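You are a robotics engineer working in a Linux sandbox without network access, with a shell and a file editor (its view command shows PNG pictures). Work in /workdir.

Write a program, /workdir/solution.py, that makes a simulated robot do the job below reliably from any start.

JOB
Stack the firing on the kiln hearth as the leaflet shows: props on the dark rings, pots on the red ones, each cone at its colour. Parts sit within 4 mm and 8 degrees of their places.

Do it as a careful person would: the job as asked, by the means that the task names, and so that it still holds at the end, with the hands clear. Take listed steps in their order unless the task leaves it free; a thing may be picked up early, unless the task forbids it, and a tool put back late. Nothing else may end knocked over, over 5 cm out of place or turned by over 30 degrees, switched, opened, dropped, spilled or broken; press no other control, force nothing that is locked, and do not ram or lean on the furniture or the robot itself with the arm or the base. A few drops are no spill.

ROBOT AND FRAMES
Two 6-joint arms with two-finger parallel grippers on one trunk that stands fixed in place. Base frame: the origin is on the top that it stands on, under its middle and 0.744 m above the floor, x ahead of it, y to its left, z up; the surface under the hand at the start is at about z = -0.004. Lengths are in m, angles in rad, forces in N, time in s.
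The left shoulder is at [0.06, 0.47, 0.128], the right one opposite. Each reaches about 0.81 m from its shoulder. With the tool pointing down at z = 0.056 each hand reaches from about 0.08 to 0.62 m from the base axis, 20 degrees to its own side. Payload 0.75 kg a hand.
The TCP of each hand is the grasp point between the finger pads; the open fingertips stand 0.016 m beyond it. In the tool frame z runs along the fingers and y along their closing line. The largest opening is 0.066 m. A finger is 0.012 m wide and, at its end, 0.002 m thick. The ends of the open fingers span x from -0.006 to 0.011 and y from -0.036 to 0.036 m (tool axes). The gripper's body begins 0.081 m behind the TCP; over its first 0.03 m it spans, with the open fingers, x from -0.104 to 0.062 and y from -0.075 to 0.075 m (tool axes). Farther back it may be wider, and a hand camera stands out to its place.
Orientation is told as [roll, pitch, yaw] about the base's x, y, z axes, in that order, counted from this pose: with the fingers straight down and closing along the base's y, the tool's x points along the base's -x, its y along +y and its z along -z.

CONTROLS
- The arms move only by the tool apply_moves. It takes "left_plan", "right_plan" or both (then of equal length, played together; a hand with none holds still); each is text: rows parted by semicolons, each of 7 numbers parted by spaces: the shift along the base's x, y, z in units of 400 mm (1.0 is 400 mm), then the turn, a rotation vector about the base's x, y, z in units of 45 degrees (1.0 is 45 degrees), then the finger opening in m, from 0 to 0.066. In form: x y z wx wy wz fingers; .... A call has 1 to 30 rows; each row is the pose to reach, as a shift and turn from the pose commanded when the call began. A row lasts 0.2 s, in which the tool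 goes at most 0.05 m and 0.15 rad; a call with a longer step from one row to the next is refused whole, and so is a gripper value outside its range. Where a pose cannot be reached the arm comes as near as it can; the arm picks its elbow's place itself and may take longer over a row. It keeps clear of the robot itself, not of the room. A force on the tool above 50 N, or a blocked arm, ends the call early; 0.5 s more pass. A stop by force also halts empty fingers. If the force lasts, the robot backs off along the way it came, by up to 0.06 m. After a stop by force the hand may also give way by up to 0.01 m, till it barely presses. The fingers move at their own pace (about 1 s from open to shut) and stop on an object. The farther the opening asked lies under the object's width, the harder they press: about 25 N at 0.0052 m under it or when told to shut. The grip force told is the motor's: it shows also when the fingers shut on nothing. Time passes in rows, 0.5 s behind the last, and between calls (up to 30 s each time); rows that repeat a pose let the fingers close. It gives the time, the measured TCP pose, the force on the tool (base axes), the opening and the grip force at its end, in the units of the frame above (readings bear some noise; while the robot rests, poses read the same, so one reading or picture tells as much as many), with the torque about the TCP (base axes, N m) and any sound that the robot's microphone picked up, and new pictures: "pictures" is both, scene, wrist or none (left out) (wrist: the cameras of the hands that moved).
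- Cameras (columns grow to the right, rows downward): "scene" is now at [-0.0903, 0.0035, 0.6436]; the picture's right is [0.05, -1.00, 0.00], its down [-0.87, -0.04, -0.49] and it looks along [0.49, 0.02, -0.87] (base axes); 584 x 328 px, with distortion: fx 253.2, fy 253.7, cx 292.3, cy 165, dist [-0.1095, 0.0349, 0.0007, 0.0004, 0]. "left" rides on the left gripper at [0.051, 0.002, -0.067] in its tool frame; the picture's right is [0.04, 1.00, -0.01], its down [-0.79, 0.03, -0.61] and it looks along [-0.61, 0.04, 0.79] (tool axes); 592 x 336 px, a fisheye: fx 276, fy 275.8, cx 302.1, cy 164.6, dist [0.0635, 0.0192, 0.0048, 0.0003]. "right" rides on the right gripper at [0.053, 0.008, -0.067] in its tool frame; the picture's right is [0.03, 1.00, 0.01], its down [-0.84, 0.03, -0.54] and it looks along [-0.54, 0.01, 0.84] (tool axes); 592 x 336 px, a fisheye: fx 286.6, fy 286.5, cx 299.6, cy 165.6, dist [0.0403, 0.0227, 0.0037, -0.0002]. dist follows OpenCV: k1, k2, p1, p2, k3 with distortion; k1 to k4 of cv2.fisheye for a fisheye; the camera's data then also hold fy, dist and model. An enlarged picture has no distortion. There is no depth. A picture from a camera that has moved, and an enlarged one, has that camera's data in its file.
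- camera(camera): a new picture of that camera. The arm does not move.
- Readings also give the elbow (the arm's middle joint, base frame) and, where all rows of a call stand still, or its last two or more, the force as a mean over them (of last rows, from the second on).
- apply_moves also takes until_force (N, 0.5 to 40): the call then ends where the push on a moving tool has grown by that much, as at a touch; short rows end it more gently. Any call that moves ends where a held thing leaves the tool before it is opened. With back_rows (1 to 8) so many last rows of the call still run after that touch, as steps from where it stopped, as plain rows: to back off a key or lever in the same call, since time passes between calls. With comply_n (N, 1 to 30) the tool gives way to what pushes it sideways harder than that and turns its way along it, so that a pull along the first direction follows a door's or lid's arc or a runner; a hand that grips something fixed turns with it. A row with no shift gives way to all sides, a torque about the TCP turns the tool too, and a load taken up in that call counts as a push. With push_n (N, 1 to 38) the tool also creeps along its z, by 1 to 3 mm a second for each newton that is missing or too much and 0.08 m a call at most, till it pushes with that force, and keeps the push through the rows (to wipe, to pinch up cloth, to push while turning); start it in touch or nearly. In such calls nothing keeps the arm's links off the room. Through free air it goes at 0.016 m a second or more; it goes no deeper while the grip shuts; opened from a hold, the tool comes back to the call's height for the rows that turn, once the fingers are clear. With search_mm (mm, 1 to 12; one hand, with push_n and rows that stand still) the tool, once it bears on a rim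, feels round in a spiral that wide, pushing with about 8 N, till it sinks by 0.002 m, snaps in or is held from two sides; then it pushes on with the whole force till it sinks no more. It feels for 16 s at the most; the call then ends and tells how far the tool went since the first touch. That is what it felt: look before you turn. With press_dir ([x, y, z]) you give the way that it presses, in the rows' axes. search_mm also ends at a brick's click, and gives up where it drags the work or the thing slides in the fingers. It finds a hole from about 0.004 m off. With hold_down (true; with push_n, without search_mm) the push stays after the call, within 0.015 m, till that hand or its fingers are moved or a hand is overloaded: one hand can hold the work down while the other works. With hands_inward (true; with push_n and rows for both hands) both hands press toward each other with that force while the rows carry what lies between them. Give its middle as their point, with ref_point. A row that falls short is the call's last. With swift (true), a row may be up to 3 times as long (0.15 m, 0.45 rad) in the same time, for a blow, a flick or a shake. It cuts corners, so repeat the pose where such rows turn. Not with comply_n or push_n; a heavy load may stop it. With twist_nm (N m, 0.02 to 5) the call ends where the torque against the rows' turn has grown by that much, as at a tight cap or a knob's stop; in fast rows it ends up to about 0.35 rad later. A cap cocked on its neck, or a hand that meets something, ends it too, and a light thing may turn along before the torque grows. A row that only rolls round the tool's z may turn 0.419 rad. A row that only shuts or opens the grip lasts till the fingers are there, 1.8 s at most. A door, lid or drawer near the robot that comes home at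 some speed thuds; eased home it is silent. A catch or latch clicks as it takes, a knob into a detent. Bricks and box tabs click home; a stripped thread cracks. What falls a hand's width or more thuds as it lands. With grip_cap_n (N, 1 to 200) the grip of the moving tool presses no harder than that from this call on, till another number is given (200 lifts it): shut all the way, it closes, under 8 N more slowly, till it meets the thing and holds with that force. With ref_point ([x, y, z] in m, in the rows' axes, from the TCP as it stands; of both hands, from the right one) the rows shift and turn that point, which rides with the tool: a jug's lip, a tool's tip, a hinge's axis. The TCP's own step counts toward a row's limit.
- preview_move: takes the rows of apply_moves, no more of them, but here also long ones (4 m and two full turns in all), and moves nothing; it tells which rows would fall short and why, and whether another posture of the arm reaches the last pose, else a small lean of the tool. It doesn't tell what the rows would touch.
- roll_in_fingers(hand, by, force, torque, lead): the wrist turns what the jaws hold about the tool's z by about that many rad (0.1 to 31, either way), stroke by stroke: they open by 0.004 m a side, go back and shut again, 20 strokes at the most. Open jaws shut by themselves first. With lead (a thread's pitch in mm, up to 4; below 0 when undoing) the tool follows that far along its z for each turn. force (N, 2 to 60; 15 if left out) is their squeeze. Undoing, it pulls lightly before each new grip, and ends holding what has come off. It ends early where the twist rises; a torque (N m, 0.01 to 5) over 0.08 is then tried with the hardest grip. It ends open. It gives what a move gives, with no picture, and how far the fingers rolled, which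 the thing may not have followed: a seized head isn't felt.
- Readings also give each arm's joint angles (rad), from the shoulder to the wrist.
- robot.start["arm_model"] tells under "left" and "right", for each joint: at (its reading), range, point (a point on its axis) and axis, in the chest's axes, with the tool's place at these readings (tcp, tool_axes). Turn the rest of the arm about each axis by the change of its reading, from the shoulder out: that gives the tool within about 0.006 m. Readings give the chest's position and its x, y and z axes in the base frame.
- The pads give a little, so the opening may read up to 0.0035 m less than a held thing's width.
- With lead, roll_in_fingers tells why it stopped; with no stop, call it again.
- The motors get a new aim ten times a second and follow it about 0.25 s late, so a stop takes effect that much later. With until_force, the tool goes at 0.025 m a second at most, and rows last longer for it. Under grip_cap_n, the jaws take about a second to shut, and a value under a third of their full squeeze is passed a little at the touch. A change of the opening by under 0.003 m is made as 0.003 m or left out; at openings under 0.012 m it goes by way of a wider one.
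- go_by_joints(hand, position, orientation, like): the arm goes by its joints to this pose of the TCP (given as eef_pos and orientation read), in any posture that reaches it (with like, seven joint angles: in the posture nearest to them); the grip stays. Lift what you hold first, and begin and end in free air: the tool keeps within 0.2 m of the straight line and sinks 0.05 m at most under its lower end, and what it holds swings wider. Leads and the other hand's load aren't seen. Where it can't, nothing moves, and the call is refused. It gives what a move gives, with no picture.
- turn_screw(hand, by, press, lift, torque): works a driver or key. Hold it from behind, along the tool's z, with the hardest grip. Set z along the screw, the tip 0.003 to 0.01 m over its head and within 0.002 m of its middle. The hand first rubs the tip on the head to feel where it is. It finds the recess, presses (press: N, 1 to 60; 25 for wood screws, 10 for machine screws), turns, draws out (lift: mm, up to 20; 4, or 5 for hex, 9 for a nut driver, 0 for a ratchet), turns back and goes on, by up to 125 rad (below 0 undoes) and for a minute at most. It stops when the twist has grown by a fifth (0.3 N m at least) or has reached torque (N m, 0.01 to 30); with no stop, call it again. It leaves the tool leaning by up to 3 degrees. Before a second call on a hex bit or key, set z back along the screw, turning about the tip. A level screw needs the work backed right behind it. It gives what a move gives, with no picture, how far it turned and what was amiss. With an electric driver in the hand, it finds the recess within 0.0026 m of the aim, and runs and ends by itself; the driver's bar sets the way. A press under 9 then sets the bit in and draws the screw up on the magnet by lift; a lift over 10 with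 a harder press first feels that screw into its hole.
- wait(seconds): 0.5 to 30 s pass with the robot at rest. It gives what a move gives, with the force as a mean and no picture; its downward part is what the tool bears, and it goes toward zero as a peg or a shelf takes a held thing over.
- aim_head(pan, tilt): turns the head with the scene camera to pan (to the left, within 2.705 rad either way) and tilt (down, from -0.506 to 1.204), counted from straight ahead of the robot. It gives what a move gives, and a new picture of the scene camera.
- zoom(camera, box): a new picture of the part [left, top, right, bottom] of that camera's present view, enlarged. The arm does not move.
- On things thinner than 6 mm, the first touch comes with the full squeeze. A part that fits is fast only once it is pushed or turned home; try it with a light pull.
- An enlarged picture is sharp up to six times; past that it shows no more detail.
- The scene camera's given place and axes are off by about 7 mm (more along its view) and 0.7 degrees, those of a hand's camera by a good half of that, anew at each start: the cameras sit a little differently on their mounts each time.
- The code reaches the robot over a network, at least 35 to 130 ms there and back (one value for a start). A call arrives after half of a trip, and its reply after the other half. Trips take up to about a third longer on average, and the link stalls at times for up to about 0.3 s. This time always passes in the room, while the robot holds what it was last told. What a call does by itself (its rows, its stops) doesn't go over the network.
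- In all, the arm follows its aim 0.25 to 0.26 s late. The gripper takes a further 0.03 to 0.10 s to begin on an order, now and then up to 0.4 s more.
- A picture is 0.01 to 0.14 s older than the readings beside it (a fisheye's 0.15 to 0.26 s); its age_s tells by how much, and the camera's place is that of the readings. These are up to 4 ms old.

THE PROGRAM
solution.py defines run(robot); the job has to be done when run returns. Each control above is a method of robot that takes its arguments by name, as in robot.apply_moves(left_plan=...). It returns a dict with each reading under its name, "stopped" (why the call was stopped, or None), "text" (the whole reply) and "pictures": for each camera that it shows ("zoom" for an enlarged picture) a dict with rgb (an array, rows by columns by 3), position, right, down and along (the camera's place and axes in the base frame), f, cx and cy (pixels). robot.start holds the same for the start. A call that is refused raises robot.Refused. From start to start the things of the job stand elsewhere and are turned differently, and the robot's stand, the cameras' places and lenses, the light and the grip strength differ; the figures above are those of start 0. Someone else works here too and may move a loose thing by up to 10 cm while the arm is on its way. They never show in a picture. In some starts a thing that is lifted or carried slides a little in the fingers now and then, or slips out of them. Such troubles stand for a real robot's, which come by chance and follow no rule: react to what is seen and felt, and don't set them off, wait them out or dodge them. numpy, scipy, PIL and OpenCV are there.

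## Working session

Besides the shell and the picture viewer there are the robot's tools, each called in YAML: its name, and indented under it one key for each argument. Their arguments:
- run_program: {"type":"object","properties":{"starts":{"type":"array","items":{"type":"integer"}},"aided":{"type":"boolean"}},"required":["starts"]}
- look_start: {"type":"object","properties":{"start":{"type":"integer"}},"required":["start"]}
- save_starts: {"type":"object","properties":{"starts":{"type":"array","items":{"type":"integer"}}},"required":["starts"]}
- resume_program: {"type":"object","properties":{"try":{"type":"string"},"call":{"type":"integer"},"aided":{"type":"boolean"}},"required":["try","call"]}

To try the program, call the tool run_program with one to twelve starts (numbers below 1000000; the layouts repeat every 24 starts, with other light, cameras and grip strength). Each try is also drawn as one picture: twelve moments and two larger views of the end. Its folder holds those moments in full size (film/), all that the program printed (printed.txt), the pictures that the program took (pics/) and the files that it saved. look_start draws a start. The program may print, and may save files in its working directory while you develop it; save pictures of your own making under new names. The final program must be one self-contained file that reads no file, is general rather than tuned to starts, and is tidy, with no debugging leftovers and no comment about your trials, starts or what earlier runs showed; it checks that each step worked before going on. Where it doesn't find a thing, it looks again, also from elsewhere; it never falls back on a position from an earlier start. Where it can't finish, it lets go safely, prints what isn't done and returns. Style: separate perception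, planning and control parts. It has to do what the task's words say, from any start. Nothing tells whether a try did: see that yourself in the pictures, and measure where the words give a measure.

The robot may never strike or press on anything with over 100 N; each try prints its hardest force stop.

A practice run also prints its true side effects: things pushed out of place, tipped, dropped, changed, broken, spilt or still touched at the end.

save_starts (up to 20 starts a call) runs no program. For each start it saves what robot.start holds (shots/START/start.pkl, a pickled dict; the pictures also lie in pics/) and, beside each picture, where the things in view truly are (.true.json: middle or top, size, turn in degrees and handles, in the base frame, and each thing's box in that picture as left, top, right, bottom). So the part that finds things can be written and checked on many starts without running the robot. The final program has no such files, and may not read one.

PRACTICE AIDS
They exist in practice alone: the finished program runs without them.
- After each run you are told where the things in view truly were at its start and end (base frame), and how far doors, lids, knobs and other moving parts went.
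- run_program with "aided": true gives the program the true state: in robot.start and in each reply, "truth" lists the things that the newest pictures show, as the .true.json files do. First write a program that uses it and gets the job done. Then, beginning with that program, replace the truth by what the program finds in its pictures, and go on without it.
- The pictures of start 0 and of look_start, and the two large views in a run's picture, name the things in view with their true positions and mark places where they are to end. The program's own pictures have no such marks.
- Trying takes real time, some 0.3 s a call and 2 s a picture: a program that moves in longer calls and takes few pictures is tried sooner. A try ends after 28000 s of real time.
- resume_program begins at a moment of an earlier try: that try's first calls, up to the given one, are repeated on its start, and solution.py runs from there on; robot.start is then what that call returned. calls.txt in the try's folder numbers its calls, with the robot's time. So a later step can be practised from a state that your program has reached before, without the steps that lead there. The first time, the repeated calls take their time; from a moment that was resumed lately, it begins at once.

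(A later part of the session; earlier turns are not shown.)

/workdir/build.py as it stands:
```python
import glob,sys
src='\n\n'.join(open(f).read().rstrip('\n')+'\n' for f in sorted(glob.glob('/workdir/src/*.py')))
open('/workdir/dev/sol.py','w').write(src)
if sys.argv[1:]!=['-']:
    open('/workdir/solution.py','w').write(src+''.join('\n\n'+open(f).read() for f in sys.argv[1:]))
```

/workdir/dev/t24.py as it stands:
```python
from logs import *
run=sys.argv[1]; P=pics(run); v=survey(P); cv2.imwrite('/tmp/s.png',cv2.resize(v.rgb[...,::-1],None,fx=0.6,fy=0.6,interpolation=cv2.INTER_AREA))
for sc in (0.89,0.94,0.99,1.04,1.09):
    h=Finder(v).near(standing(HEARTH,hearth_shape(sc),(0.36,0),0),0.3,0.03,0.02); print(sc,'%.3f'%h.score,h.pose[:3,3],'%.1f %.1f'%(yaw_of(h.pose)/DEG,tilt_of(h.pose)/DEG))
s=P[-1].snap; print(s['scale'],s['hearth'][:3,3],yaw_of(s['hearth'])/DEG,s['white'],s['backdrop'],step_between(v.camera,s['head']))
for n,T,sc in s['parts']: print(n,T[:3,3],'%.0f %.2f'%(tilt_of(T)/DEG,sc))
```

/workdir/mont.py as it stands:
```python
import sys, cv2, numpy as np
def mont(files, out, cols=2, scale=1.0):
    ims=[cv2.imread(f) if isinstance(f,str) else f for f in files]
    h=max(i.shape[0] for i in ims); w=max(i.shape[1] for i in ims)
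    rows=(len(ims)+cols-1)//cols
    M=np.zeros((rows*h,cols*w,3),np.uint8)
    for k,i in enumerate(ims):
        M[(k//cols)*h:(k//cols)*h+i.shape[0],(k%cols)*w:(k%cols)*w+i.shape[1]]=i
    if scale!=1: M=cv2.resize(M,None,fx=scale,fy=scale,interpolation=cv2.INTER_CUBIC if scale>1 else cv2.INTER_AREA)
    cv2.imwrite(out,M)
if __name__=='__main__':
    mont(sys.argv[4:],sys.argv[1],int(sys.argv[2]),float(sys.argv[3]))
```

```bash
cd /workdir && grep -E "MOVE|STOCK|spread|held|TROUBLE" runs/031_start72/notes.txt | cut -c1-150 | head -24; for r in 025_start75 025_start77; do echo $r; awk '/DROP/{f=1} f' runs/$r/notes.txt | grep -E "MOVE|STOCK|DROP|FORGET|spread" | cut -c1-150 | head -24; done; ls runs/031_start72/film
```

```text
[17 t1159 c3] STOCK missing [] new []
[17 t1159 c9] MOVE purple cone right PUSH cost 18.4 lean 62 from [264.4 -13.9   3.9] yaw 178 tilt 90 to [264.4 -89.7   3.9] yaw 178 tilt 90
[18 t1169 c9]   spread 4.0 -> 4.7 force 0 [ 0.5  0.1 -0.2] [-0.3 -0.2  0.2]
[42 t1200 c16] STOCK missing [] new [('purple cone', '[271.6 -81.4   3.9] yaw 176 tilt 90', 0.86)]
[42 t1200 c19] MOVE purple cone right ASIDE cost 14.2 lean -45 from [271.6 -81.4   3.9] yaw 176 tilt 90 to [326.8  47.5 170.6] yaw -83 tilt 0
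[53 t1228 c19]   spread 0.0 -> 16.4 force 33 [0.4 0.6 0.1] [ 0.2 -0.  -0.2]
[59 t1241 c20]   held purple cone 1.00 [ 0.5  0.  -0.3] [-0.2  1.6  0.9]
[61 t1243 c20]   held purple cone 1.00 [ 0.   0.  -0.2] [0.  0.1 0. ]
[67 t1250 c20]   spread 34.6 -> 34.4 force 0 [ 0.5 -0.5 -2.1] [-0.  0.  0.]
[74 t1264 c23] MOVE purple cone left ASIDE cost 8.8 lean -10 from [326.6  48.  170.6] yaw -82 tilt 0 to [150. 120.  -4.] yaw 30 tilt 0
[86 t1285 c24]   spread 0.0 -> 16.4 force 33 [-0.5  0.4 -2.2] [0.1 0.1 0. ]
[91 t1296 c24]   held purple cone 0.94 [-0.1  0.4  2.2] [0.3 0.1 0. ]
[93 t1298 c24]   held purple cone 0.93 [0.  0.  0.2] [-0.1 -0.1  0. ]
[98 t1304 c24]   spread 34.6 -> 34.4 force 0 [-0.2  0.  -0.4] [-0.  0. -0.]
[104 t1314 c25] MOVE purple cone left seat cost 4.4 lean -10 from [148.8 120.9  -4. ] yaw 30 tilt 0 to [369.  145.4 177.7] yaw -88 tilt 0
[115 t1330 c25]   spread 0.0 -> 16.4 force 32 [ 1.  -0.5 -0.1] [-0.2 -0.2 -0.1]
[121 t1342 c25]   held purple cone 0.96 [ 0.8 -0.  -0.1] [ 0.1 -0.3 -0.6]
[123 t1344 c25]   held purple cone 0.95 [-0.   0.1 -0.1] [ 0.1 -0.  -0.1]
[131 t1353 c26]   spread 34.6 -> 34.4 force 0 [-0.   0.  -0.1] [-0.  0. -0.]
[137 t1365 c30] MOVE yellow cone right ASIDE cost 7.8 lean 0 from [ 254.8 -377.5   -4. ] yaw -175 tilt 0 to [210. -60.  -4.] yaw 180 tilt 0
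[147 t1383 c30]   spread 0.0 -> 16.4 force 33 [-0.2 -0.2 -0.6] [-0.  -0.2  0. ]
[152 t1393 c31]   held yellow cone 0.98 [-0.1  0.3  0.6] [-0.3  0.1  0.9]
[154 t1395 c31]   held yellow cone 0.97 [ 0.  -0.   0.1] [0.1 0.  0. ]
[159 t1400 c31]   spread 34.6 -> 34.4 force 0 [-0.1  0.1 -0. ] [-0.   0.1 -0. ]
025_start75
[649 t1002 c144] DROP orange cone [ 440.5 -310.   161.7] yaw -94 tilt 0
[650 t1004 c144]   spread 0.0 -> 0.0 force 27 [ 0.6 -0.1  2.4] [-0.  -0.1  0. ]
[650 t1004 c144] FORGET orange cone [ 441.1 -310.1  164.1] yaw -94 tilt 0
[664 t1011 c166] STOCK missing [] new [('orange cone', '[ 429.  -284.6    4.9] yaw 115 tilt 108', 0.91)]
[665 t1011 c168] MOVE orange cone right ASIDE cost 34.4 lean 110 from [ 429.  -284.6    4.9] yaw 115 tilt 108 to [232.5 -14.1   5. ] yaw 145 tilt 108
[677 t1051 c168]   spread 0.0 -> 15.2 force 33 [-0.2  0.6 -1. ] [ 0.2 -0.2  0.4]
[691 t1071 c170]   spread 33.7 -> 33.2 force 0 [0.6 0.1 0.2] [ 0.1 -0.1  0.1]
[696 t1084 c170] FORGET orange cone [232.5 -14.1   5. ] yaw 145 tilt 108
[709 t1084 c258] STOCK missing [] new [('orange cone', '[233.8 -14.7   5.5] yaw 149 tilt 109', 0.82)]
[710 t1084 c259] MOVE orange cone left ASIDE cost 21.1 lean -70 from [233.8 -14.7   5.5] yaw 149 tilt 109 to [341.9 -24.7 158.7] yaw 178 tilt 0
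[721 t1134 c260]   spread 0.0 -> 14.4 force 33 [ 0.   0.2 -0.5] [0.  0.1 0.1]
[733 t1152 c260]   spread 33.7 -> 33.2 force 0 [-0.  -0.1 -0. ] [-0.4 -0.   0.1]
[741 t1166 c263] MOVE orange cone left ASIDE cost 9.4 lean 20 from [342.2 -24.3 158.7] yaw 177 tilt 0 to [150.    0.   -7.7] yaw 150 tilt 0
[758 t1189 c264]   spread 0.0 -> 15.6 force 33 [ 0. -0. -0.] [ 0.  -0.1 -0.5]
[770 t1204 c264]   spread 33.7 -> 33.6 force 0 [-0.2  0.4 -0.9] [0.1 0.  0.1]
[778 t1216 c265] MOVE orange cone left seat cost 4.7 lean 20 from [148.9  -1.2  -7.7] yaw 150 tilt 0 to [426.   57.2 165.5] yaw -96 tilt 0
[799 t1242 c265]   spread 0.0 -> 15.6 force 33 [-0.7 -0.3 -0.9] [-0.   0.2 -0.1]
[816 t1265 c266]   spread 33.7 -> 33.6 force 0 [ 0.2  0.4 -0.2] [-0.2 -0.3  0.4]
[822 t1275 c270] MOVE purple cone right ASIDE cost 8.3 lean 0 from [ 201.  -123.6   -7.7] yaw -1 tilt 0 to [210.    0.   -7.7] yaw -30 tilt 0
[832 t1293 c270]   spread 0.0 -> 15.6 force 32 [ 0.8 -0.7 -0.5] [0.1 0.1 0.1]
[846 t1310 c270]   spread 33.7 -> 33.6 force 0 [ 0.1 -0.3 -1.1] [ 0. -0. -0.]
[852 t1321 c271] MOVE purple cone left seat cost 5.2 lean -10 from [209.3  -0.9  -7.7] yaw -30 tilt 0 to [394.7  61.  165.5] yaw -96 tilt 0
[865 t1340 c271]   spread 0.0 -> 15.6 force 33 [ 0.7 -0.4 -0.2] [-0.1 -0.2 -0. ]
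[881 t1360 c271]   spread 33.7 -> 33.6 force 0 [-0.6 -0.2  0.1] [-0.2  0.  -0. ]
025_start77
[606 t913 c117] DROP orange cone [ 296.7 -328.5   74.5] yaw 22 tilt 1
[607 t914 c117]   spread 0.0 -> 0.0 force 21 [ 0.4  0.2 -0.4] [-0.2  0.   0.4]
[607 t914 c117] FORGET orange cone [ 297.  -328.4   74.1] yaw 23 tilt 1
[621 t922 c128] STOCK missing [] new [('orange cone', '[ 297.  -340.    -7.8] yaw 7 tilt 0', 0.86)]
[622 t922 c132] MOVE orange cone right ASIDE cost 7.7 lean -10 from [ 297.  -340.    -7.8] yaw 7 tilt 0 to [150.  120.   -7.8] yaw -150 tilt 0
[631 t952 c132]   spread 0.0 -> 16.1 force 28 [ 0.6 -0.3 -0.2] [-0.1 -0.3 -0.1]
[644 t974 c134]   spread 34.2 -> 34.1 force 0 [-0.  -0.5 -3. ] [-0.5  0.1  0.1]
[651 t986 c135] MOVE orange cone left seat cost 3.7 lean 10 from [150.1 120.   -7.8] yaw -150 tilt 0 to [399.5 102.7 170.4] yaw -90 tilt 0
[662 t1002 c135]   spread 0.0 -> 16.1 force 28 [ 0.8 -0.4  0.2] [-0.1 -0.4 -0.1]
[674 t1019 c135]   spread 34.2 -> 34.1 force 0 [0.5 0.6 0.2] [ 0.1 -0.2  0. ]
[679 t1027 c140] MOVE purple cone right ASIDE cost 8.1 lean 0 from [ 230.1 -243.9   -7.8] yaw -58 tilt 0 to [150.    0.   -7.8] yaw -90 tilt 0
[689 t1044 c140]   spread 0.0 -> 16.1 force 28 [ 0.  -0.1 -0.3] [-0. -0. -0.]
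[692 t1050 c140] DROP purple cone [ 227.2 -183.8   89.5] yaw -67 tilt 0
[693 t1051 c140]   spread 0.0 -> 0.0 force 22 [0.2 1.6 1. ] [-0.1 -0.2  0. ]
[693 t1051 c140] FORGET purple cone [ 227.5 -182.2   90.4] yaw -67 tilt 0
[707 t1059 c143] STOCK missing [] new [('purple cone', '[ 233.1 -246.4   -7.8] yaw -61 tilt 0', 0.82)]
[707 t1059 c147] MOVE purple cone right ASIDE cost 8.7 lean -10 from [ 233.1 -246.4   -7.8] yaw -61 tilt 0 to [210.    0.   -7.8] yaw -150 tilt 0
[717 t1084 c147]   spread 0.0 -> 16.1 force 28 [-0.5  0.4 -0.3] [0.1 0.2 0. ]
[733 t1106 c148]   spread 34.2 -> 34.1 force 0 [ 0.1  0.2 -1.1] [0.1 0.  0.1]
[740 t1118 c148] MOVE purple cone left seat cost 4.6 lean 10 from [209.9  -0.9  -7.8] yaw -150 tilt 0 to [367.3 103.2 170.4] yaw -90 tilt 0
[751 t1135 c149]   spread 0.0 -> 16.1 force 28 [-0.5 -0.9  0.3] [-0.3  0.1 -0. ]
[771 t1161 c149]   spread 34.2 -> 34.1 force 0 [ 0.1 -0.   0. ] [ 0.  -0.1 -0. ]
[776 t1170 c150] MOVE yellow cone left seat cost 7.0 lean 20 from [120.1 -75.9  -7.8] yaw 134 tilt 0 to [334.6 103.  170.4] yaw -90 tilt 0
[788 t1188 c151]   spread 0.0 -> 16.1 force 28 [-0.4 -0.   0.2] [ 0.3  0.1 -0. ]
00_1156s.png
01_1157s.png
02_1157s.png
03_1219s.png
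04_1219s.png
05_1284s.png
06_1284s.png
07_1352s.png
08_1352s.png
09_1423s.png
10_1423s.png
11_1471s.png
```

```bash
cd /workdir && cat > last.sh <<'EOF'
#!/bin/bash
# montage of the last scene zoom of each run
F=""; for r in "$@"; do F="$F $(ls $r/pics/*_zoom.png | awk -F/ '{split($NF,a,"_"); print a[1]+0, $0}' | sort -n | tail -2 | head -1 | cut -d' ' -f2)"; done
python3 mont.py /tmp/s.png 3 0.8 $F
EOF
chmod +x last.sh; ./last.sh runs/031_start72 runs/025_start75 runs/025_start77; python3 build.py dev/debug.py
```

```text
(no output)
```

View /tmp/s.png

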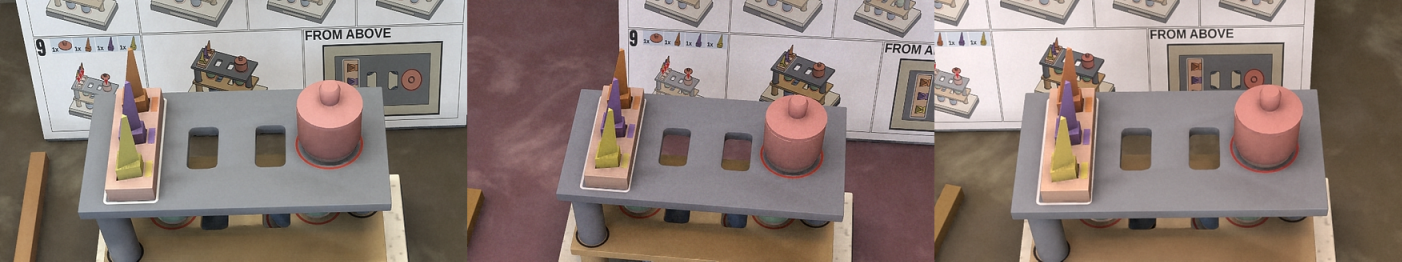

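run_program:
  starts: [80,107,121,150,171,127]
  aided: true

```text
start 80: the program ran to its end; ended at 1023 s after 653 calls; force stops 0; side effects: none; picture: runs/032_start80/film.png
truly, at the start (base frame, m): short prop middle [0.225, 0.037, 0.018], turned -102.0 degrees; short prop middle [0.099, 0.062, 0.018], turned 50.0 degrees; short prop middle [0.113, 0.015, 0.018], turned 88.0 degrees; tall prop middle [0.188, -0.168, 0.025], turned 33.0 degrees; tall prop middle [0.249, -0.166, 0.025], turned -125.0 degrees; tall prop middle [0.221, -0.251, 0.025], turned -144.0 degrees; beige kiln shelf middle [0.423, 0.279, 0.012], turned -85.0 degrees; grey kiln shelf middle [0.259, 0.282, 0.012], turned -98.0 degrees; tasting cup middle [0.47, -0.374, 0.013], turned -12.0 degrees; tasting cup middle [0.343, -0.321, 0.013], turned -4.0 degrees; tasting cup middle [0.29, -0.441, 0.013], turned 165.0 degrees; tasting cup middle [0.416, -0.494, 0.013], turned 63.0 degrees; bud vase middle [0.378, -0.376, 0.021], turned -169.0 degrees; bud vase middle [0.428, -0.293, 0.021], turned -70.0 degrees; salt jar middle [0.253, -0.061, 0.012], turned -85.0 degrees; salt jar lid middle [0.161, -0.338, 0.007], turned -123.0 degrees
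truly, at the end (base frame, m): short prop middle [0.338, 0.04, 0.06], turned -87.0 degrees; short prop middle [0.381, -0.154, 0.06], turned -137.0 degrees; tall prop middle [0.335, 0.043, 0.125], turned -64.0 degrees; tall prop middle [0.382, -0.154, 0.125], turned -159.0 degrees; beige kiln shelf middle [0.38, -0.055, 0.089], turned -89.0 degrees; grey kiln shelf middle [0.379, -0.055, 0.161], turned -89.0 degrees; tasting cup middle [0.414, -0.092, 0.056], turned 41.0 degrees; tasting cup middle [0.414, -0.019, 0.056], turned 64.0 degrees; tasting cup middle [0.344, -0.02, 0.056], turned 99.0 degrees; tasting cup middle [0.345, -0.093, 0.056], turned -161.0 degrees; bud vase middle [0.379, -0.117, 0.12], turned -94.0 degrees; bud vase middle [0.379, 0.005, 0.12], turned -54.0 degrees; salt jar middle [0.38, -0.126, 0.184], turned -85.0 degrees; salt jar lid middle [0.161, -0.338, 0.007], turned -123.0 degrees; cone plaque middle [0.376, 0.02, 0.172], turned -89.0 degrees; yellow cone middle [0.503, -0.33, 0.022], turned 14.0 degrees
Setback: there is no clear way for the left arm.
Setback: there is no clear way for the left arm.
Setback: there is no clear way for the left arm.
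Setback: there is no clear way for the left arm.
Setback: there is no clear way for the left arm.
Setback: there is no clear way for the left arm.
Stopped, as the same step has failed again and again. Not in place: cone holder, lid, orange cone, purple cone, yellow cone
calls 653 cpu 134

start 107: the program ran to its end; ended at 1124 s after 730 calls; force stops 0; side effects: none; picture: runs/032_start107/film.png
truly, at the start (base frame, m): short prop middle [0.165, -0.364, 0.017], turned 5.0 degrees; short prop middle [0.035, -0.079, 0.017], turned -165.0 degrees; short prop middle [0.23, 0.199, 0.017], turned 116.0 degrees; tall prop middle [0.231, 0.024, 0.025], turned 30.0 degrees; tall prop middle [0.134, 0.178, 0.025], turned 140.0 degrees; tall prop middle [0.433, -0.195, 0.025], turned -79.0 degrees; beige kiln shelf middle [0.314, 0.409, 0.009], turned -96.0 degrees; grey kiln shelf middle [0.501, 0.409, 0.01], turned -100.0 degrees; tasting cup middle [0.114, -0.227, 0.012], turned 49.0 degrees; tasting cup middle [0.557, -0.269, 0.012], turned 157.0 degrees; tasting cup middle [0.348, -0.208, 0.012], turned -122.0 degrees; tasting cup middle [0.484, -0.262, 0.012], turned -84.0 degrees; bud vase middle [0.473, -0.332, 0.02], turned 61.0 degrees; bud vase middle [0.336, -0.418, 0.02], turned -82.0 degrees; salt jar middle [0.317, -0.322, 0.011], turned -125.0 degrees; salt jar lid middle [0.226, -0.255, 0.006], turned -7.0 degrees
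truly, at the end (base frame, m): short prop middle [0.369, -0.044, 0.06], turned 118.0 degrees; short prop middle [0.335, 0.16, 0.06], turned 154.0 degrees; short prop middle [0.42, 0.157, 0.06], turned 135.0 degrees; tall prop middle [0.42, 0.156, 0.126], turned 11.0 degrees; tall prop middle [0.335, 0.158, 0.126], turned 167.0 degrees; tall prop middle [0.371, -0.044, 0.126], turned -67.0 degrees; beige kiln shelf middle [0.373, 0.057, 0.089], turned -92.0 degrees; grey kiln shelf middle [0.373, 0.057, 0.163], turned -92.0 degrees; tasting cup middle [0.408, 0.018, 0.056], turned 20.0 degrees; tasting cup middle [0.412, 0.094, 0.056], turned 133.0 degrees; tasting cup middle [0.34, 0.096, 0.056], turned 24.0 degrees; tasting cup middle [0.337, 0.02, 0.056], turned -47.0 degrees; bud vase middle [0.377, 0.119, 0.122], turned 50.0 degrees; bud vase middle [0.371, -0.005, 0.122], turned 170.0 degrees; salt jar middle [0.371, -0.015, 0.186], turned -172.0 degrees; salt jar lid middle [0.37, -0.015, 0.212], turned -70.0 degrees
Setback: the cup is not where it was.
The firing is stacked.
calls 730 cpu 102

start 121: the program ran to its end; ended at 1203 s after 758 calls; force stops 0; side effects: none; picture: runs/032_start121/film.png
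truly, at the start (base frame, m): short prop middle [0.163, -0.06, 0.017], turned -41.0 degrees; short prop middle [0.169, 0.047, 0.017], turned -108.0 degrees; short prop middle [0.139, 0.166, 0.017], turned -28.0 degrees; tall prop middle [0.083, 0.029, 0.026], turned 152.0 degrees; tall prop middle [0.196, 0.093, 0.026], turned -48.0 degrees; tall prop middle [0.17, -0.13, 0.026], turned -74.0 degrees; beige kiln shelf middle [0.262, 0.384, 0.009], turned -100.0 degrees; grey kiln shelf middle [0.422, 0.336, 0.009], turned -95.0 degrees; tasting cup middle [0.157, -0.198, 0.012], turned -59.0 degrees; tasting cup middle [0.163, -0.279, 0.012], turned 70.0 degrees; tasting cup middle [0.51, -0.384, 0.012], turned -108.0 degrees; tasting cup middle [0.332, -0.432, 0.012], turned 69.0 degrees; bud vase middle [0.305, -0.185, 0.021], turned 26.0 degrees; bud vase middle [0.571, -0.274, 0.021], turned 130.0 degrees; salt jar middle [-0.026, -0.195, 0.011], turned -30.0 degrees; salt jar lid middle [0.385, -0.244, 0.005], turned 172.0 degrees
truly, at the end (base frame, m): short prop middle [0.334, -0.089, 0.064], turned -65.0 degrees; short prop middle [0.295, 0.131, 0.064], turned -43.0 degrees; short prop middle [0.389, 0.127, 0.064], turned 8.0 degrees; tall prop middle [0.389, 0.127, 0.135], turned -165.0 degrees; tall prop middle [0.295, 0.13, 0.135], turned -72.0 degrees; tall prop middle [0.335, -0.088, 0.135], turned -97.0 degrees; beige kiln shelf middle [0.338, 0.021, 0.095], turned -92.0 degrees; grey kiln shelf middle [0.338, 0.021, 0.174], turned -92.0 degrees; tasting cup middle [0.299, -0.019, 0.059], turned -2.0 degrees; tasting cup middle [0.301, 0.06, 0.059], turned -141.0 degrees; tasting cup middle [0.377, 0.059, 0.059], turned -5.0 degrees; tasting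 cup middle [0.375, -0.021, 0.059], turned 89.0 degrees; bud vase middle [0.336, -0.047, 0.13], turned 40.0 degrees; bud vase middle [0.341, 0.087, 0.13], turned 136.0 degrees; salt jar middle [0.336, -0.056, 0.199], turned -92.0 degrees; salt jar lid middle [0.336, -0.058, 0.227], turned 169.0 degrees
The firing is stacked.
calls 758 cpu 102

start 150: the program ran to its end; ended at 1204 s after 791 calls; force stops 0; side effects: none; picture: runs/032_start150/film.png
truly, at the start (base frame, m): short prop middle [0.113, 0.15, 0.021], turned -171.0 degrees; short prop middle [0.209, 0.181, 0.021], turned -41.0 degrees; short prop middle [0.111, 0.204, 0.021], turned 63.0 degrees; tall prop middle [0.178, 0.051, 0.029], turned -158.0 degrees; tall prop middle [0.184, -0.095, 0.029], turned 5.0 degrees; tall prop middle [0.205, 0.015, 0.029], turned -10.0 degrees; beige kiln shelf middle [0.259, 0.46, 0.013], turned -114.0 degrees; grey kiln shelf middle [0.432, 0.414, 0.012], turned -104.0 degrees; tasting cup middle [0.419, -0.32, 0.016], turned 27.0 degrees; tasting cup middle [0.368, -0.272, 0.016], turned -131.0 degrees; tasting cup middle [0.322, -0.129, 0.016], turned 119.0 degrees; tasting cup middle [0.133, -0.216, 0.016], turned -65.0 degrees; bud vase middle [0.147, -0.34, 0.024], turned -25.0 degrees; bud vase middle [0.357, -0.337, 0.024], turned 63.0 degrees; salt jar middle [0.298, -0.374, 0.015], turned -113.0 degrees; salt jar lid middle [0.482, -0.092, 0.009], turned 151.0 degrees
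truly, at the end (base frame, m): short prop middle [0.313, 0.195, 0.066], turned -145.0 degrees; short prop middle [0.404, 0.188, 0.066], turned -22.0 degrees; short prop middle [0.347, -0.018, 0.066], turned 90.0 degrees; tall prop middle [0.347, -0.017, 0.135], turned -13.0 degrees; tall prop middle [0.313, 0.194, 0.135], turned -30.0 degrees; beige kiln shelf middle [0.352, 0.086, 0.096], turned -93.0 degrees; grey kiln shelf middle [0.353, 0.087, 0.173], turned -94.0 degrees; tasting cup middle [0.388, 0.045, 0.061], turned -105.0 degrees; tasting cup middle [0.319, 0.129, 0.061], turned 1.0 degrees; tasting cup middle [0.391, 0.123, 0.061], turned 76.0 degrees; tasting cup middle [0.313, 0.048, 0.061], turned 65.0 degrees; salt jar middle [0.348, 0.011, 0.197], turned -139.0 degrees; salt jar lid middle [0.348, 0.011, 0.224], turned 118.0 degrees; cone plaque middle [0.357, 0.167, 0.185], turned -94.0 degrees; yellow cone middle [0.322, 0.171, 0.217], turned -94.0 degrees; purple cone middle [0.357, 0.167, 0.217], turned -94.0 degrees
The firing is stacked.
calls 791 cpu 95

start 171: the program ran to its end; ended at 360 s after 124 calls; force stops 0; side effects: none; picture: runs/032_start171/film.png
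truly, at the start (base frame, m): short prop middle [0.128, -0.113, 0.015], turned 52.0 degrees; short prop middle [0.193, 0.076, 0.015], turned -155.0 degrees; short prop middle [0.167, -0.031, 0.015], turned -67.0 degrees; tall prop middle [0.243, -0.05, 0.022], turned -127.0 degrees; tall prop middle [0.141, 0.101, 0.022], turned 117.0 degrees; tall prop middle [0.26, -0.198, 0.022], turned -124.0 degrees; beige kiln shelf middle [0.245, 0.298, 0.007], turned -90.0 degrees; grey kiln shelf middle [0.424, 0.276, 0.006], turned -101.0 degrees; tasting cup middle [0.413, -0.205, 0.011], turned 0.0 degrees; tasting cup middle [0.112, -0.332, 0.011], turned 71.0 degrees; tasting cup middle [0.417, -0.269, 0.011], turned -15.0 degrees; tasting cup middle [0.298, -0.435, 0.011], turned -119.0 degrees; bud vase middle [0.502, -0.304, 0.018], turned -90.0 degrees; bud vase middle [0.254, 0.01, 0.018], turned -1.0 degrees; salt jar middle [0.309, -0.273, 0.01], turned -95.0 degrees; salt jar lid middle [0.502, -0.181, 0.004], turned 60.0 degrees
truly, at the end (base frame, m): short prop middle [0.128, -0.113, 0.015], turned 52.0 degrees; short prop middle [0.193, 0.076, 0.015], turned -155.0 degrees; short prop middle [0.167, -0.031, 0.015], turned -67.0 degrees; tall prop middle [0.243, -0.05, 0.022], turned -127.0 degrees; tall prop middle [0.141, 0.101, 0.022], turned 117.0 degrees; tall prop middle [0.26, -0.198, 0.022], turned -124.0 degrees; beige kiln shelf middle [0.245, 0.298, 0.007], turned -90.0 degrees; grey kiln shelf middle [0.424, 0.276, 0.006], turned -101.0 degrees; tasting cup middle [0.413, -0.205, 0.011], turned 0.0 degrees; tasting cup middle [0.112, -0.332, 0.011], turned 71.0 degrees; tasting cup middle [0.417, -0.269, 0.011], turned -15.0 degrees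; tasting cup middle [0.298, -0.435, 0.011], turned -119.0 degrees; bud vase middle [0.502, -0.304, 0.018], turned -90.0 degrees; bud vase middle [0.254, 0.01, 0.018], turned -1.0 degrees; salt jar middle [0.309, -0.273, 0.01], turned -95.0 degrees; salt jar lid middle [0.502, -0.181, 0.004], turned 60.0 degrees
Setback: the short prop is not where it was.
Setback: the short prop is not where it was.
Setback: the short prop is not where it was.
Setback: the short prop is not where it was.
Setback: the short prop lies another way.
Setback: the short prop is not where it was.
Stopped, as the same step has failed again and again. Not in place: short prop, short prop, short prop, cup, cup, cup, cup, beige shelf, tall prop, tall prop, tall prop, vase, vase, grey shelf, jar, cone holder, lid, orange cone, purple cone, yellow cone
calls 124 cpu 669

start 127: the program ran to its end; ended at 1205 s after 814 calls; force stops 0; side effects: none; picture: runs/032_start127/film.png
truly, at the start (base frame, m): short prop middle [0.253, 0.03, 0.017], turned 114.0 degrees; short prop middle [0.168, 0.084, 0.017], turned 31.0 degrees; short prop middle [0.11, 0.216, 0.017], turned 77.0 degrees; tall prop middle [0.608, -0.182, 0.025], turned 141.0 degrees; tall prop middle [0.468, -0.085, 0.025], turned -6.0 degrees; tall prop middle [0.12, 0.112, 0.025], turned -120.0 degrees; beige kiln shelf middle [0.249, 0.421, 0.011], turned -80.0 degrees; grey kiln shelf middle [0.394, 0.477, 0.011], turned -70.0 degrees; tasting cup middle [0.203, 0.183, 0.013], turned 105.0 degrees; tasting cup middle [0.467, -0.349, 0.013], turned -101.0 degrees; tasting cup middle [0.37, -0.241, 0.013], turned 46.0 degrees; tasting cup middle [0.267, -0.152, 0.013], turned -63.0 degrees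; bud vase middle [0.212, -0.346, 0.02], turned 19.0 degrees; bud vase middle [0.088, -0.014, 0.02], turned -122.0 degrees; salt jar middle [0.39, -0.121, 0.012], turned 144.0 degrees; salt jar lid middle [0.503, -0.237, 0.006], turned -80.0 degrees
truly, at the end (base frame, m): short prop middle [0.392, 0.034, 0.058], turned 120.0 degrees; short prop middle [0.384, 0.229, 0.058], turned 22.0 degrees; short prop middle [0.304, 0.208, 0.058], turned 106.0 degrees; tall prop middle [0.303, 0.208, 0.121], turned -130.0 degrees; tall prop middle [0.392, 0.032, 0.121], turned 10.0 degrees; beige kiln shelf middle [0.367, 0.126, 0.086], turned -76.0 degrees; grey kiln shelf middle [0.366, 0.126, 0.156], turned -76.0 degrees; tasting cup middle [0.391, 0.168, 0.054], turned -120.0 degrees; tasting cup middle [0.327, 0.152, 0.054], turned 33.0 degrees; tasting cup middle [0.344, 0.082, 0.054], turned -66.0 degrees; tasting cup middle [0.41, 0.1, 0.054], turned -108.0 degrees; salt jar middle [0.385, 0.059, 0.178], turned -156.0 degrees; salt jar lid middle [0.384, 0.058, 0.202], turned -111.0 degrees; cone plaque middle [0.347, 0.197, 0.167], turned -75.0 degrees; yellow cone middle [0.316, 0.189, 0.196], turned -75.0 degrees; purple cone middle [0.347, 0.197, 0.196], turned -75.0 degrees
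Setback: there is no clear way for the right arm.
The firing is stacked.
calls 814 cpu 98
```

```bash
cd /workdir; grep -n "TROUBLE" runs/032_start80/notes.txt | head -1; awk '/MOVE cone holder/{f=1} f' runs/032_start80/notes.txt | cut -c1-190 | awk '/MOVE cone holder left/{f=1} f' | head -60; cd dev; python3 t24.py 032_start171
```

```text
510:[653 t1023 c132] TROUBLE there is no clear way for the left arm
[607 t926 c99] MOVE cone holder left seat cost 4.9 lean 20 from [165.  -76.1  -5.9] yaw -180 tilt 0 to [377.9  21.  167.3] yaw -89 tilt 0
[608 t932 c100]     glide 545mm [ 2.2 -0.5  0.2] at [161. -24. 236.] gap 51.8
[609 t934 c100]     glide 163mm [-1.7  0.4 -0.5] at [163. -52.  75.] gap 51.8
[610 t934 c100]   near cone holder 0.95 [ 0.2 -0.2  0.8] [-0.   0.  -0.1]
[611 t936 c100]     glide 45mm [ 0.8  1.2 -0.1] at [166. -67.  33.] gap 51.8
[612 t936 c100]   near cone holder 0.94 [ 0.  -0.2  0.2] [-0.1  0.   0.1]
[617 t941 c100]   steer 19.7/1.7 10.9/0.6 4.9/0.7 2.9/0.4 1.6/0.2 0.3/0.4
[618 t943 c100]   spread 0.0 -> 34.2 force 34 [ 0.1 -1.6  0.5] [-0.5 -0.  -0. ]
[619 t945 c100]     glide 20mm [ 0.6  2.4 -3. ] at [166. -75.  33.] gap 34.2
[620 t948 c100]     glide 242mm [ 0.5 -0.2 -1.6] at [161. -46. 272.] gap 34.2
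[621 t952 c100]     glide 235mm [-0.2  0.  -2. ] at [377.  21. 206.] gap 34.2
[622 t952 c100]   held cone holder 0.91 [-1.  -0.  -0.6] [-0.6  0.4 -0.2]
[622 t952 c100]   base grey shelf 0.47 [-0.4 -0.6  0.1] [-0. -0. -0.]
[623 t954 c100]     glide 3mm [ 0.8  0.7 -1. ] at [378.  21. 202.] gap 34.2
[624 t954 c100]   held cone holder 0.89 [ 0. -0. -0.] [-0. -0. -0.]
[624 t954 c100]   base grey shelf 0.49 [-0.4 -0.5  0.1] [-0.  -0.  -0.1]
[627 t957 c100]   steer 13.0/1.0 4.2/0.5 2.8/0.6 0.3/0.8
[628 t959 c100]   spread 51.8 -> 52.3 force 0 [-0.2  0.4 -0.1] [ 0.2  0.  -0. ]
[629 t960 c100]     glide 20mm [ 0.7  0.5 -0.8] at [372.  20. 206.] gap 52.3
[630 t963 c100]     glide 46mm [-0.4  0.3  0.2] at [355.  18. 250.] gap 52.3
[631 t968 c100]     glide 486mm [1.7 2.  1.5] at [302. 502. 282.] gap 52.3
[632 t968 c101] FORGET cone holder [377.9  21.  167.3] yaw -89 tilt 0
[632 t968 c101] REVIEW grey shelf  0.67 2.0/0.0; jar  0.95 2.9/0.0; cone holder LOST 0.98 ;
[643 t968 c103] REVIEW grey shelf  0.66 2.0/0.0; jar  0.95 2.9/0.0;
[644 t968 c129] STOCK missing [] new [('cone holder', '[-70.5  42.3  11.3] yaw -179 tilt 88', 0.91)]
[644 t968 c129] PUT holder 1 -0.30 -1.33 0.38 -0.40 -0.50 0.07 0.00 0.00 0.00
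[644 t968 c131] MOVE cone holder left PUSH cost 26.7 lean -118 from [-70.5  42.3  11.3] yaw -179 tilt 88 to [-110.8  -27.5   11.3] yaw -179 tilt 88
[645 t1001 c131]   spread 4.0 -> 3.4 force 0 [-0.1  0.3 -0. ] [-0.   0.1  0. ]
[647 t1010 c131]     glide 541mm [ 0.9  1.1 -1.4] at [-67. 124. 166.] gap 3.4
[648 t1012 c131]     glide 99mm [0.4 0.7 1.3] at [-67. 124.  69.] gap 3.4
[649 t1015 c131]     glide 66mm [-1.1  1.3  0.9] at [-41. 108.  12.] gap 3.4
[650 t1017 c131]     glide 41mm [-0.2  1.2 -0.4] at [-60.  73.  11.] gap 3.4
[651 t1019 c131]     glide 41mm [ 1.   0.5 -1.1] at [-79.  37.  11.] gap 3.4
[652 t1021 c131]     glide 20mm [-0.1 -0.9  2.9] at [-87.  41.  30.] gap 3.4
[653 t1023 c131]     glide 43mm [ 0.  -0.2  0.6] at [-107.   53.   67.] gap 3.4
[653 t1023 c132] TROUBLE there is no clear way for the left arm
[653 t1023 c132] TROUBLE there is no clear way for the left arm
[653 t1023 c132] TROUBLE there is no clear way for the left arm
[653 t1023 c133] TROUBLE there is no clear way for the left arm
[653 t1023 c133] TROUBLE there is no clear way for the left arm
[653 t1023 c134] TROUBLE there is no clear way for the left arm
[653 t1023 c134] TROUBLE the same step has failed again and again
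[653 t1023 c134] TROUBLE there is no clear way for the left arm
[653 t1023 c134] TROUBLE there is no clear way for the left arm
[653 t1023 c134] END
0.89 1.000 [ 0.379 -0.014  0.017] -95.6 0.8
0.94 1.000 [ 0.406 -0.014 -0.018] -95.6 0.8
0.99 1.000 [ 0.432 -0.015 -0.054] -95.6 0.8
1.04 0.221 [ 0.395  0.001 -0.016] -93.6 0.1
1.09 0.189 [ 0.346 -0.151  0.007] 93.3 0.5
0.930726536566838 [ 0.387 -0.012 -0.007] -96.40127674787284 [5.512 0.055 0.262] [-0.778  0.132  0.258] [-0.005  0.004  0.011  0.003 -0.479 -0.014]
beige shelf [0.243 0.297 0.003] 5 0.98
grey shelf [0.422 0.275 0.002] 5 0.98
cup [ 0.105 -0.331 -0.007] 0 0.99
tall prop [ 0.138  0.101 -0.007] 0 0.98
tall prop [ 0.254 -0.199 -0.007] 0 0.97
tall prop [ 0.238 -0.051 -0.007] 0 0.93
cup [ 0.29  -0.436 -0.007] 0 0.97
cup [ 0.406 -0.207 -0.007] 0 0.96
jar [ 0.303 -0.273 -0.007] 0 0.93
cup [ 0.411 -0.27  -0.007] 0 0.97
cone holder [ 0.514 -0.484 -0.007] 0 0.92
yellow cone [ 0.109 -0.253 -0.007] 0 0.90
vase [ 0.495 -0.305 -0.007] 0 0.90
short prop [ 0.162 -0.032 -0.007] 0 0.91
short prop [ 0.189  0.076 -0.007] 0 0.87
orange cone [ 0.44  -0.309 -0.007] 0 0.89
purple cone [ 0.2   -0.124 -0.007] 0 0.87
vase [ 0.249  0.01  -0.007] 0 0.89
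lid [ 0.496 -0.183 -0.007] 0 0.79
short prop [0.433 0.377 0.033] 90 0.78
```

View /tmp/s.png

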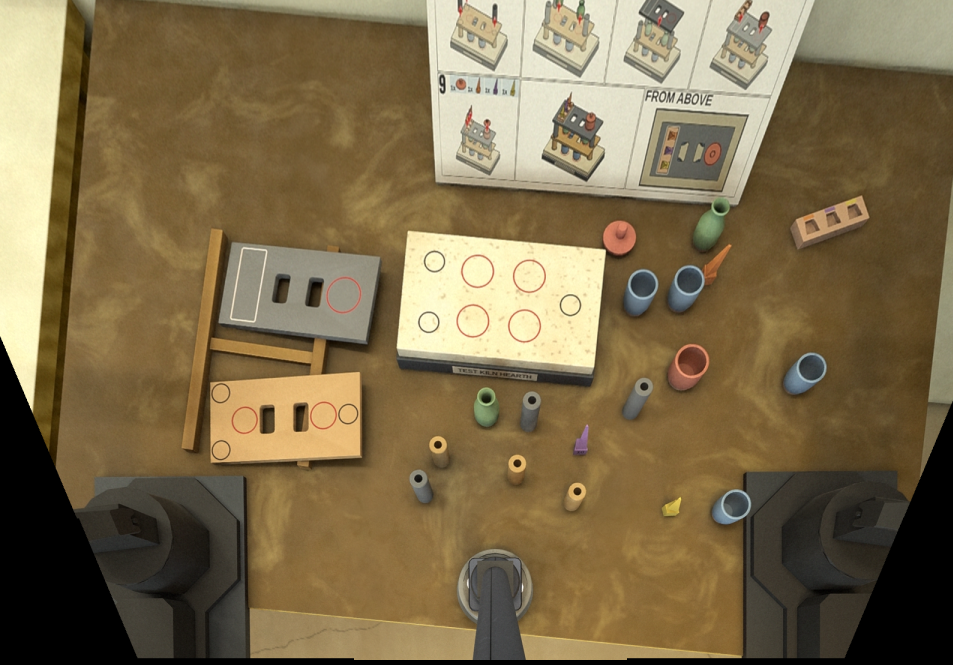

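```bash
cd /workdir && python3 mont.py /tmp/s.png 2 1.0 runs/032_start80/o0632.jpg runs/032_start80/o0624.jpg; grep REVIEW runs/032_start80/notes.txt | cut -c1-200 | sed -n '7p;13p;14p;16p'; grep -B6 -A8 "TROUBLE" runs/032_start127/notes.txt | cut -c1-150
```

```text
[208 t331 c62] REVIEW short prop  0.95 1.0/0.0; short prop  0.97 0.8/0.0; short prop  0.97 1.5/0.0; cup  0.95 1.2/0.0; cup  0.96 1.0/0.0;
[411 t630 c79] REVIEW beige shelf  0.94 1.8/0.7; tall prop  0.96 1.6/0.0; tall prop  0.96 1.5/0.0;
[438 t666 c81] REVIEW beige shelf  0.94 1.7/0.7; tall prop  0.96 1.6/0.0; tall prop  0.96 1.5/0.0; tall prop  0.96 1.1/0.0;
[493 t747 c86] REVIEW beige shelf  0.89 1.6/0.7; tall prop  0.96 1.6/0.0; tall prop  0.97 1.5/0.0; tall prop  0.96 1.1/0.0; vase  0.91 1.5/0.0; vase  0.87 2.5/0.0;
[433 t660 c69]   near vase 0.97 [0.4 0.5 0.7] [ 0.1 -0.1  0. ]
[434 t662 c69]     glide 45mm [1.8 0.4 1.7] at [ 235. -335.   47.] gap 52.3
[435 t662 c69]   near vase 0.97 [ 0.  -0.4  0.2] [-0.1  0.1 -0. ]
[440 t667 c70]   steer 21.7/1.0 11.7/1.2 6.3/0.3 3.1/0.6 1.4/0.1 0.4/0.3
[441 t669 c70]   spread 0.0 -> 34.2 force 22 [-0.2  0.2 -0.5] [-0.1  0.   0.1]
[442 t670 c70]     glide 20mm [ 0.7 -0.1 -1.2] at [ 225. -340.   48.] gap 34.2
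[442 t670 c70] TROUBLE there is no clear way for the right arm
[443 t673 c70]     glide 60mm [0.7 0.2 0.2] at [ 226. -340.  108.] gap 34.2
[444 t676 c70]     glide 205mm [-0.5 -0.  -1.4] at [ 137. -165.  167.] gap 34.2
[445 t678 c70]     glide 103mm [ 1.6  0.2 -0. ] at [ 146. -136.   68.] gap 34.2
[452 t685 c70]   steer 42.0/1.8 23.6/1.9 11.6/1.4 8.0/0.7 3.8/1.3 1.9/1.8 2.0/0.7 2.1/1.0
[453 t686 c70]   spread 52.5 -> 52.3 force 0 [ 1.4 -0.5 -5.4] [-0.5 -0.3  0.3]
[454 t688 c70]     glide 20mm [ 0.4 -2.1  0.5] at [ 155. -139.   41.] gap 52.3
[455 t690 c70]     glide 45mm [-0.4 -1.3 -0.5] at [ 177. -141.   79.] gap 52.3
[456 t692 c70]     glide 30mm [ 1.5 -1.3 -1.5] at [ 178. -143.  108.] gap 52.3
```

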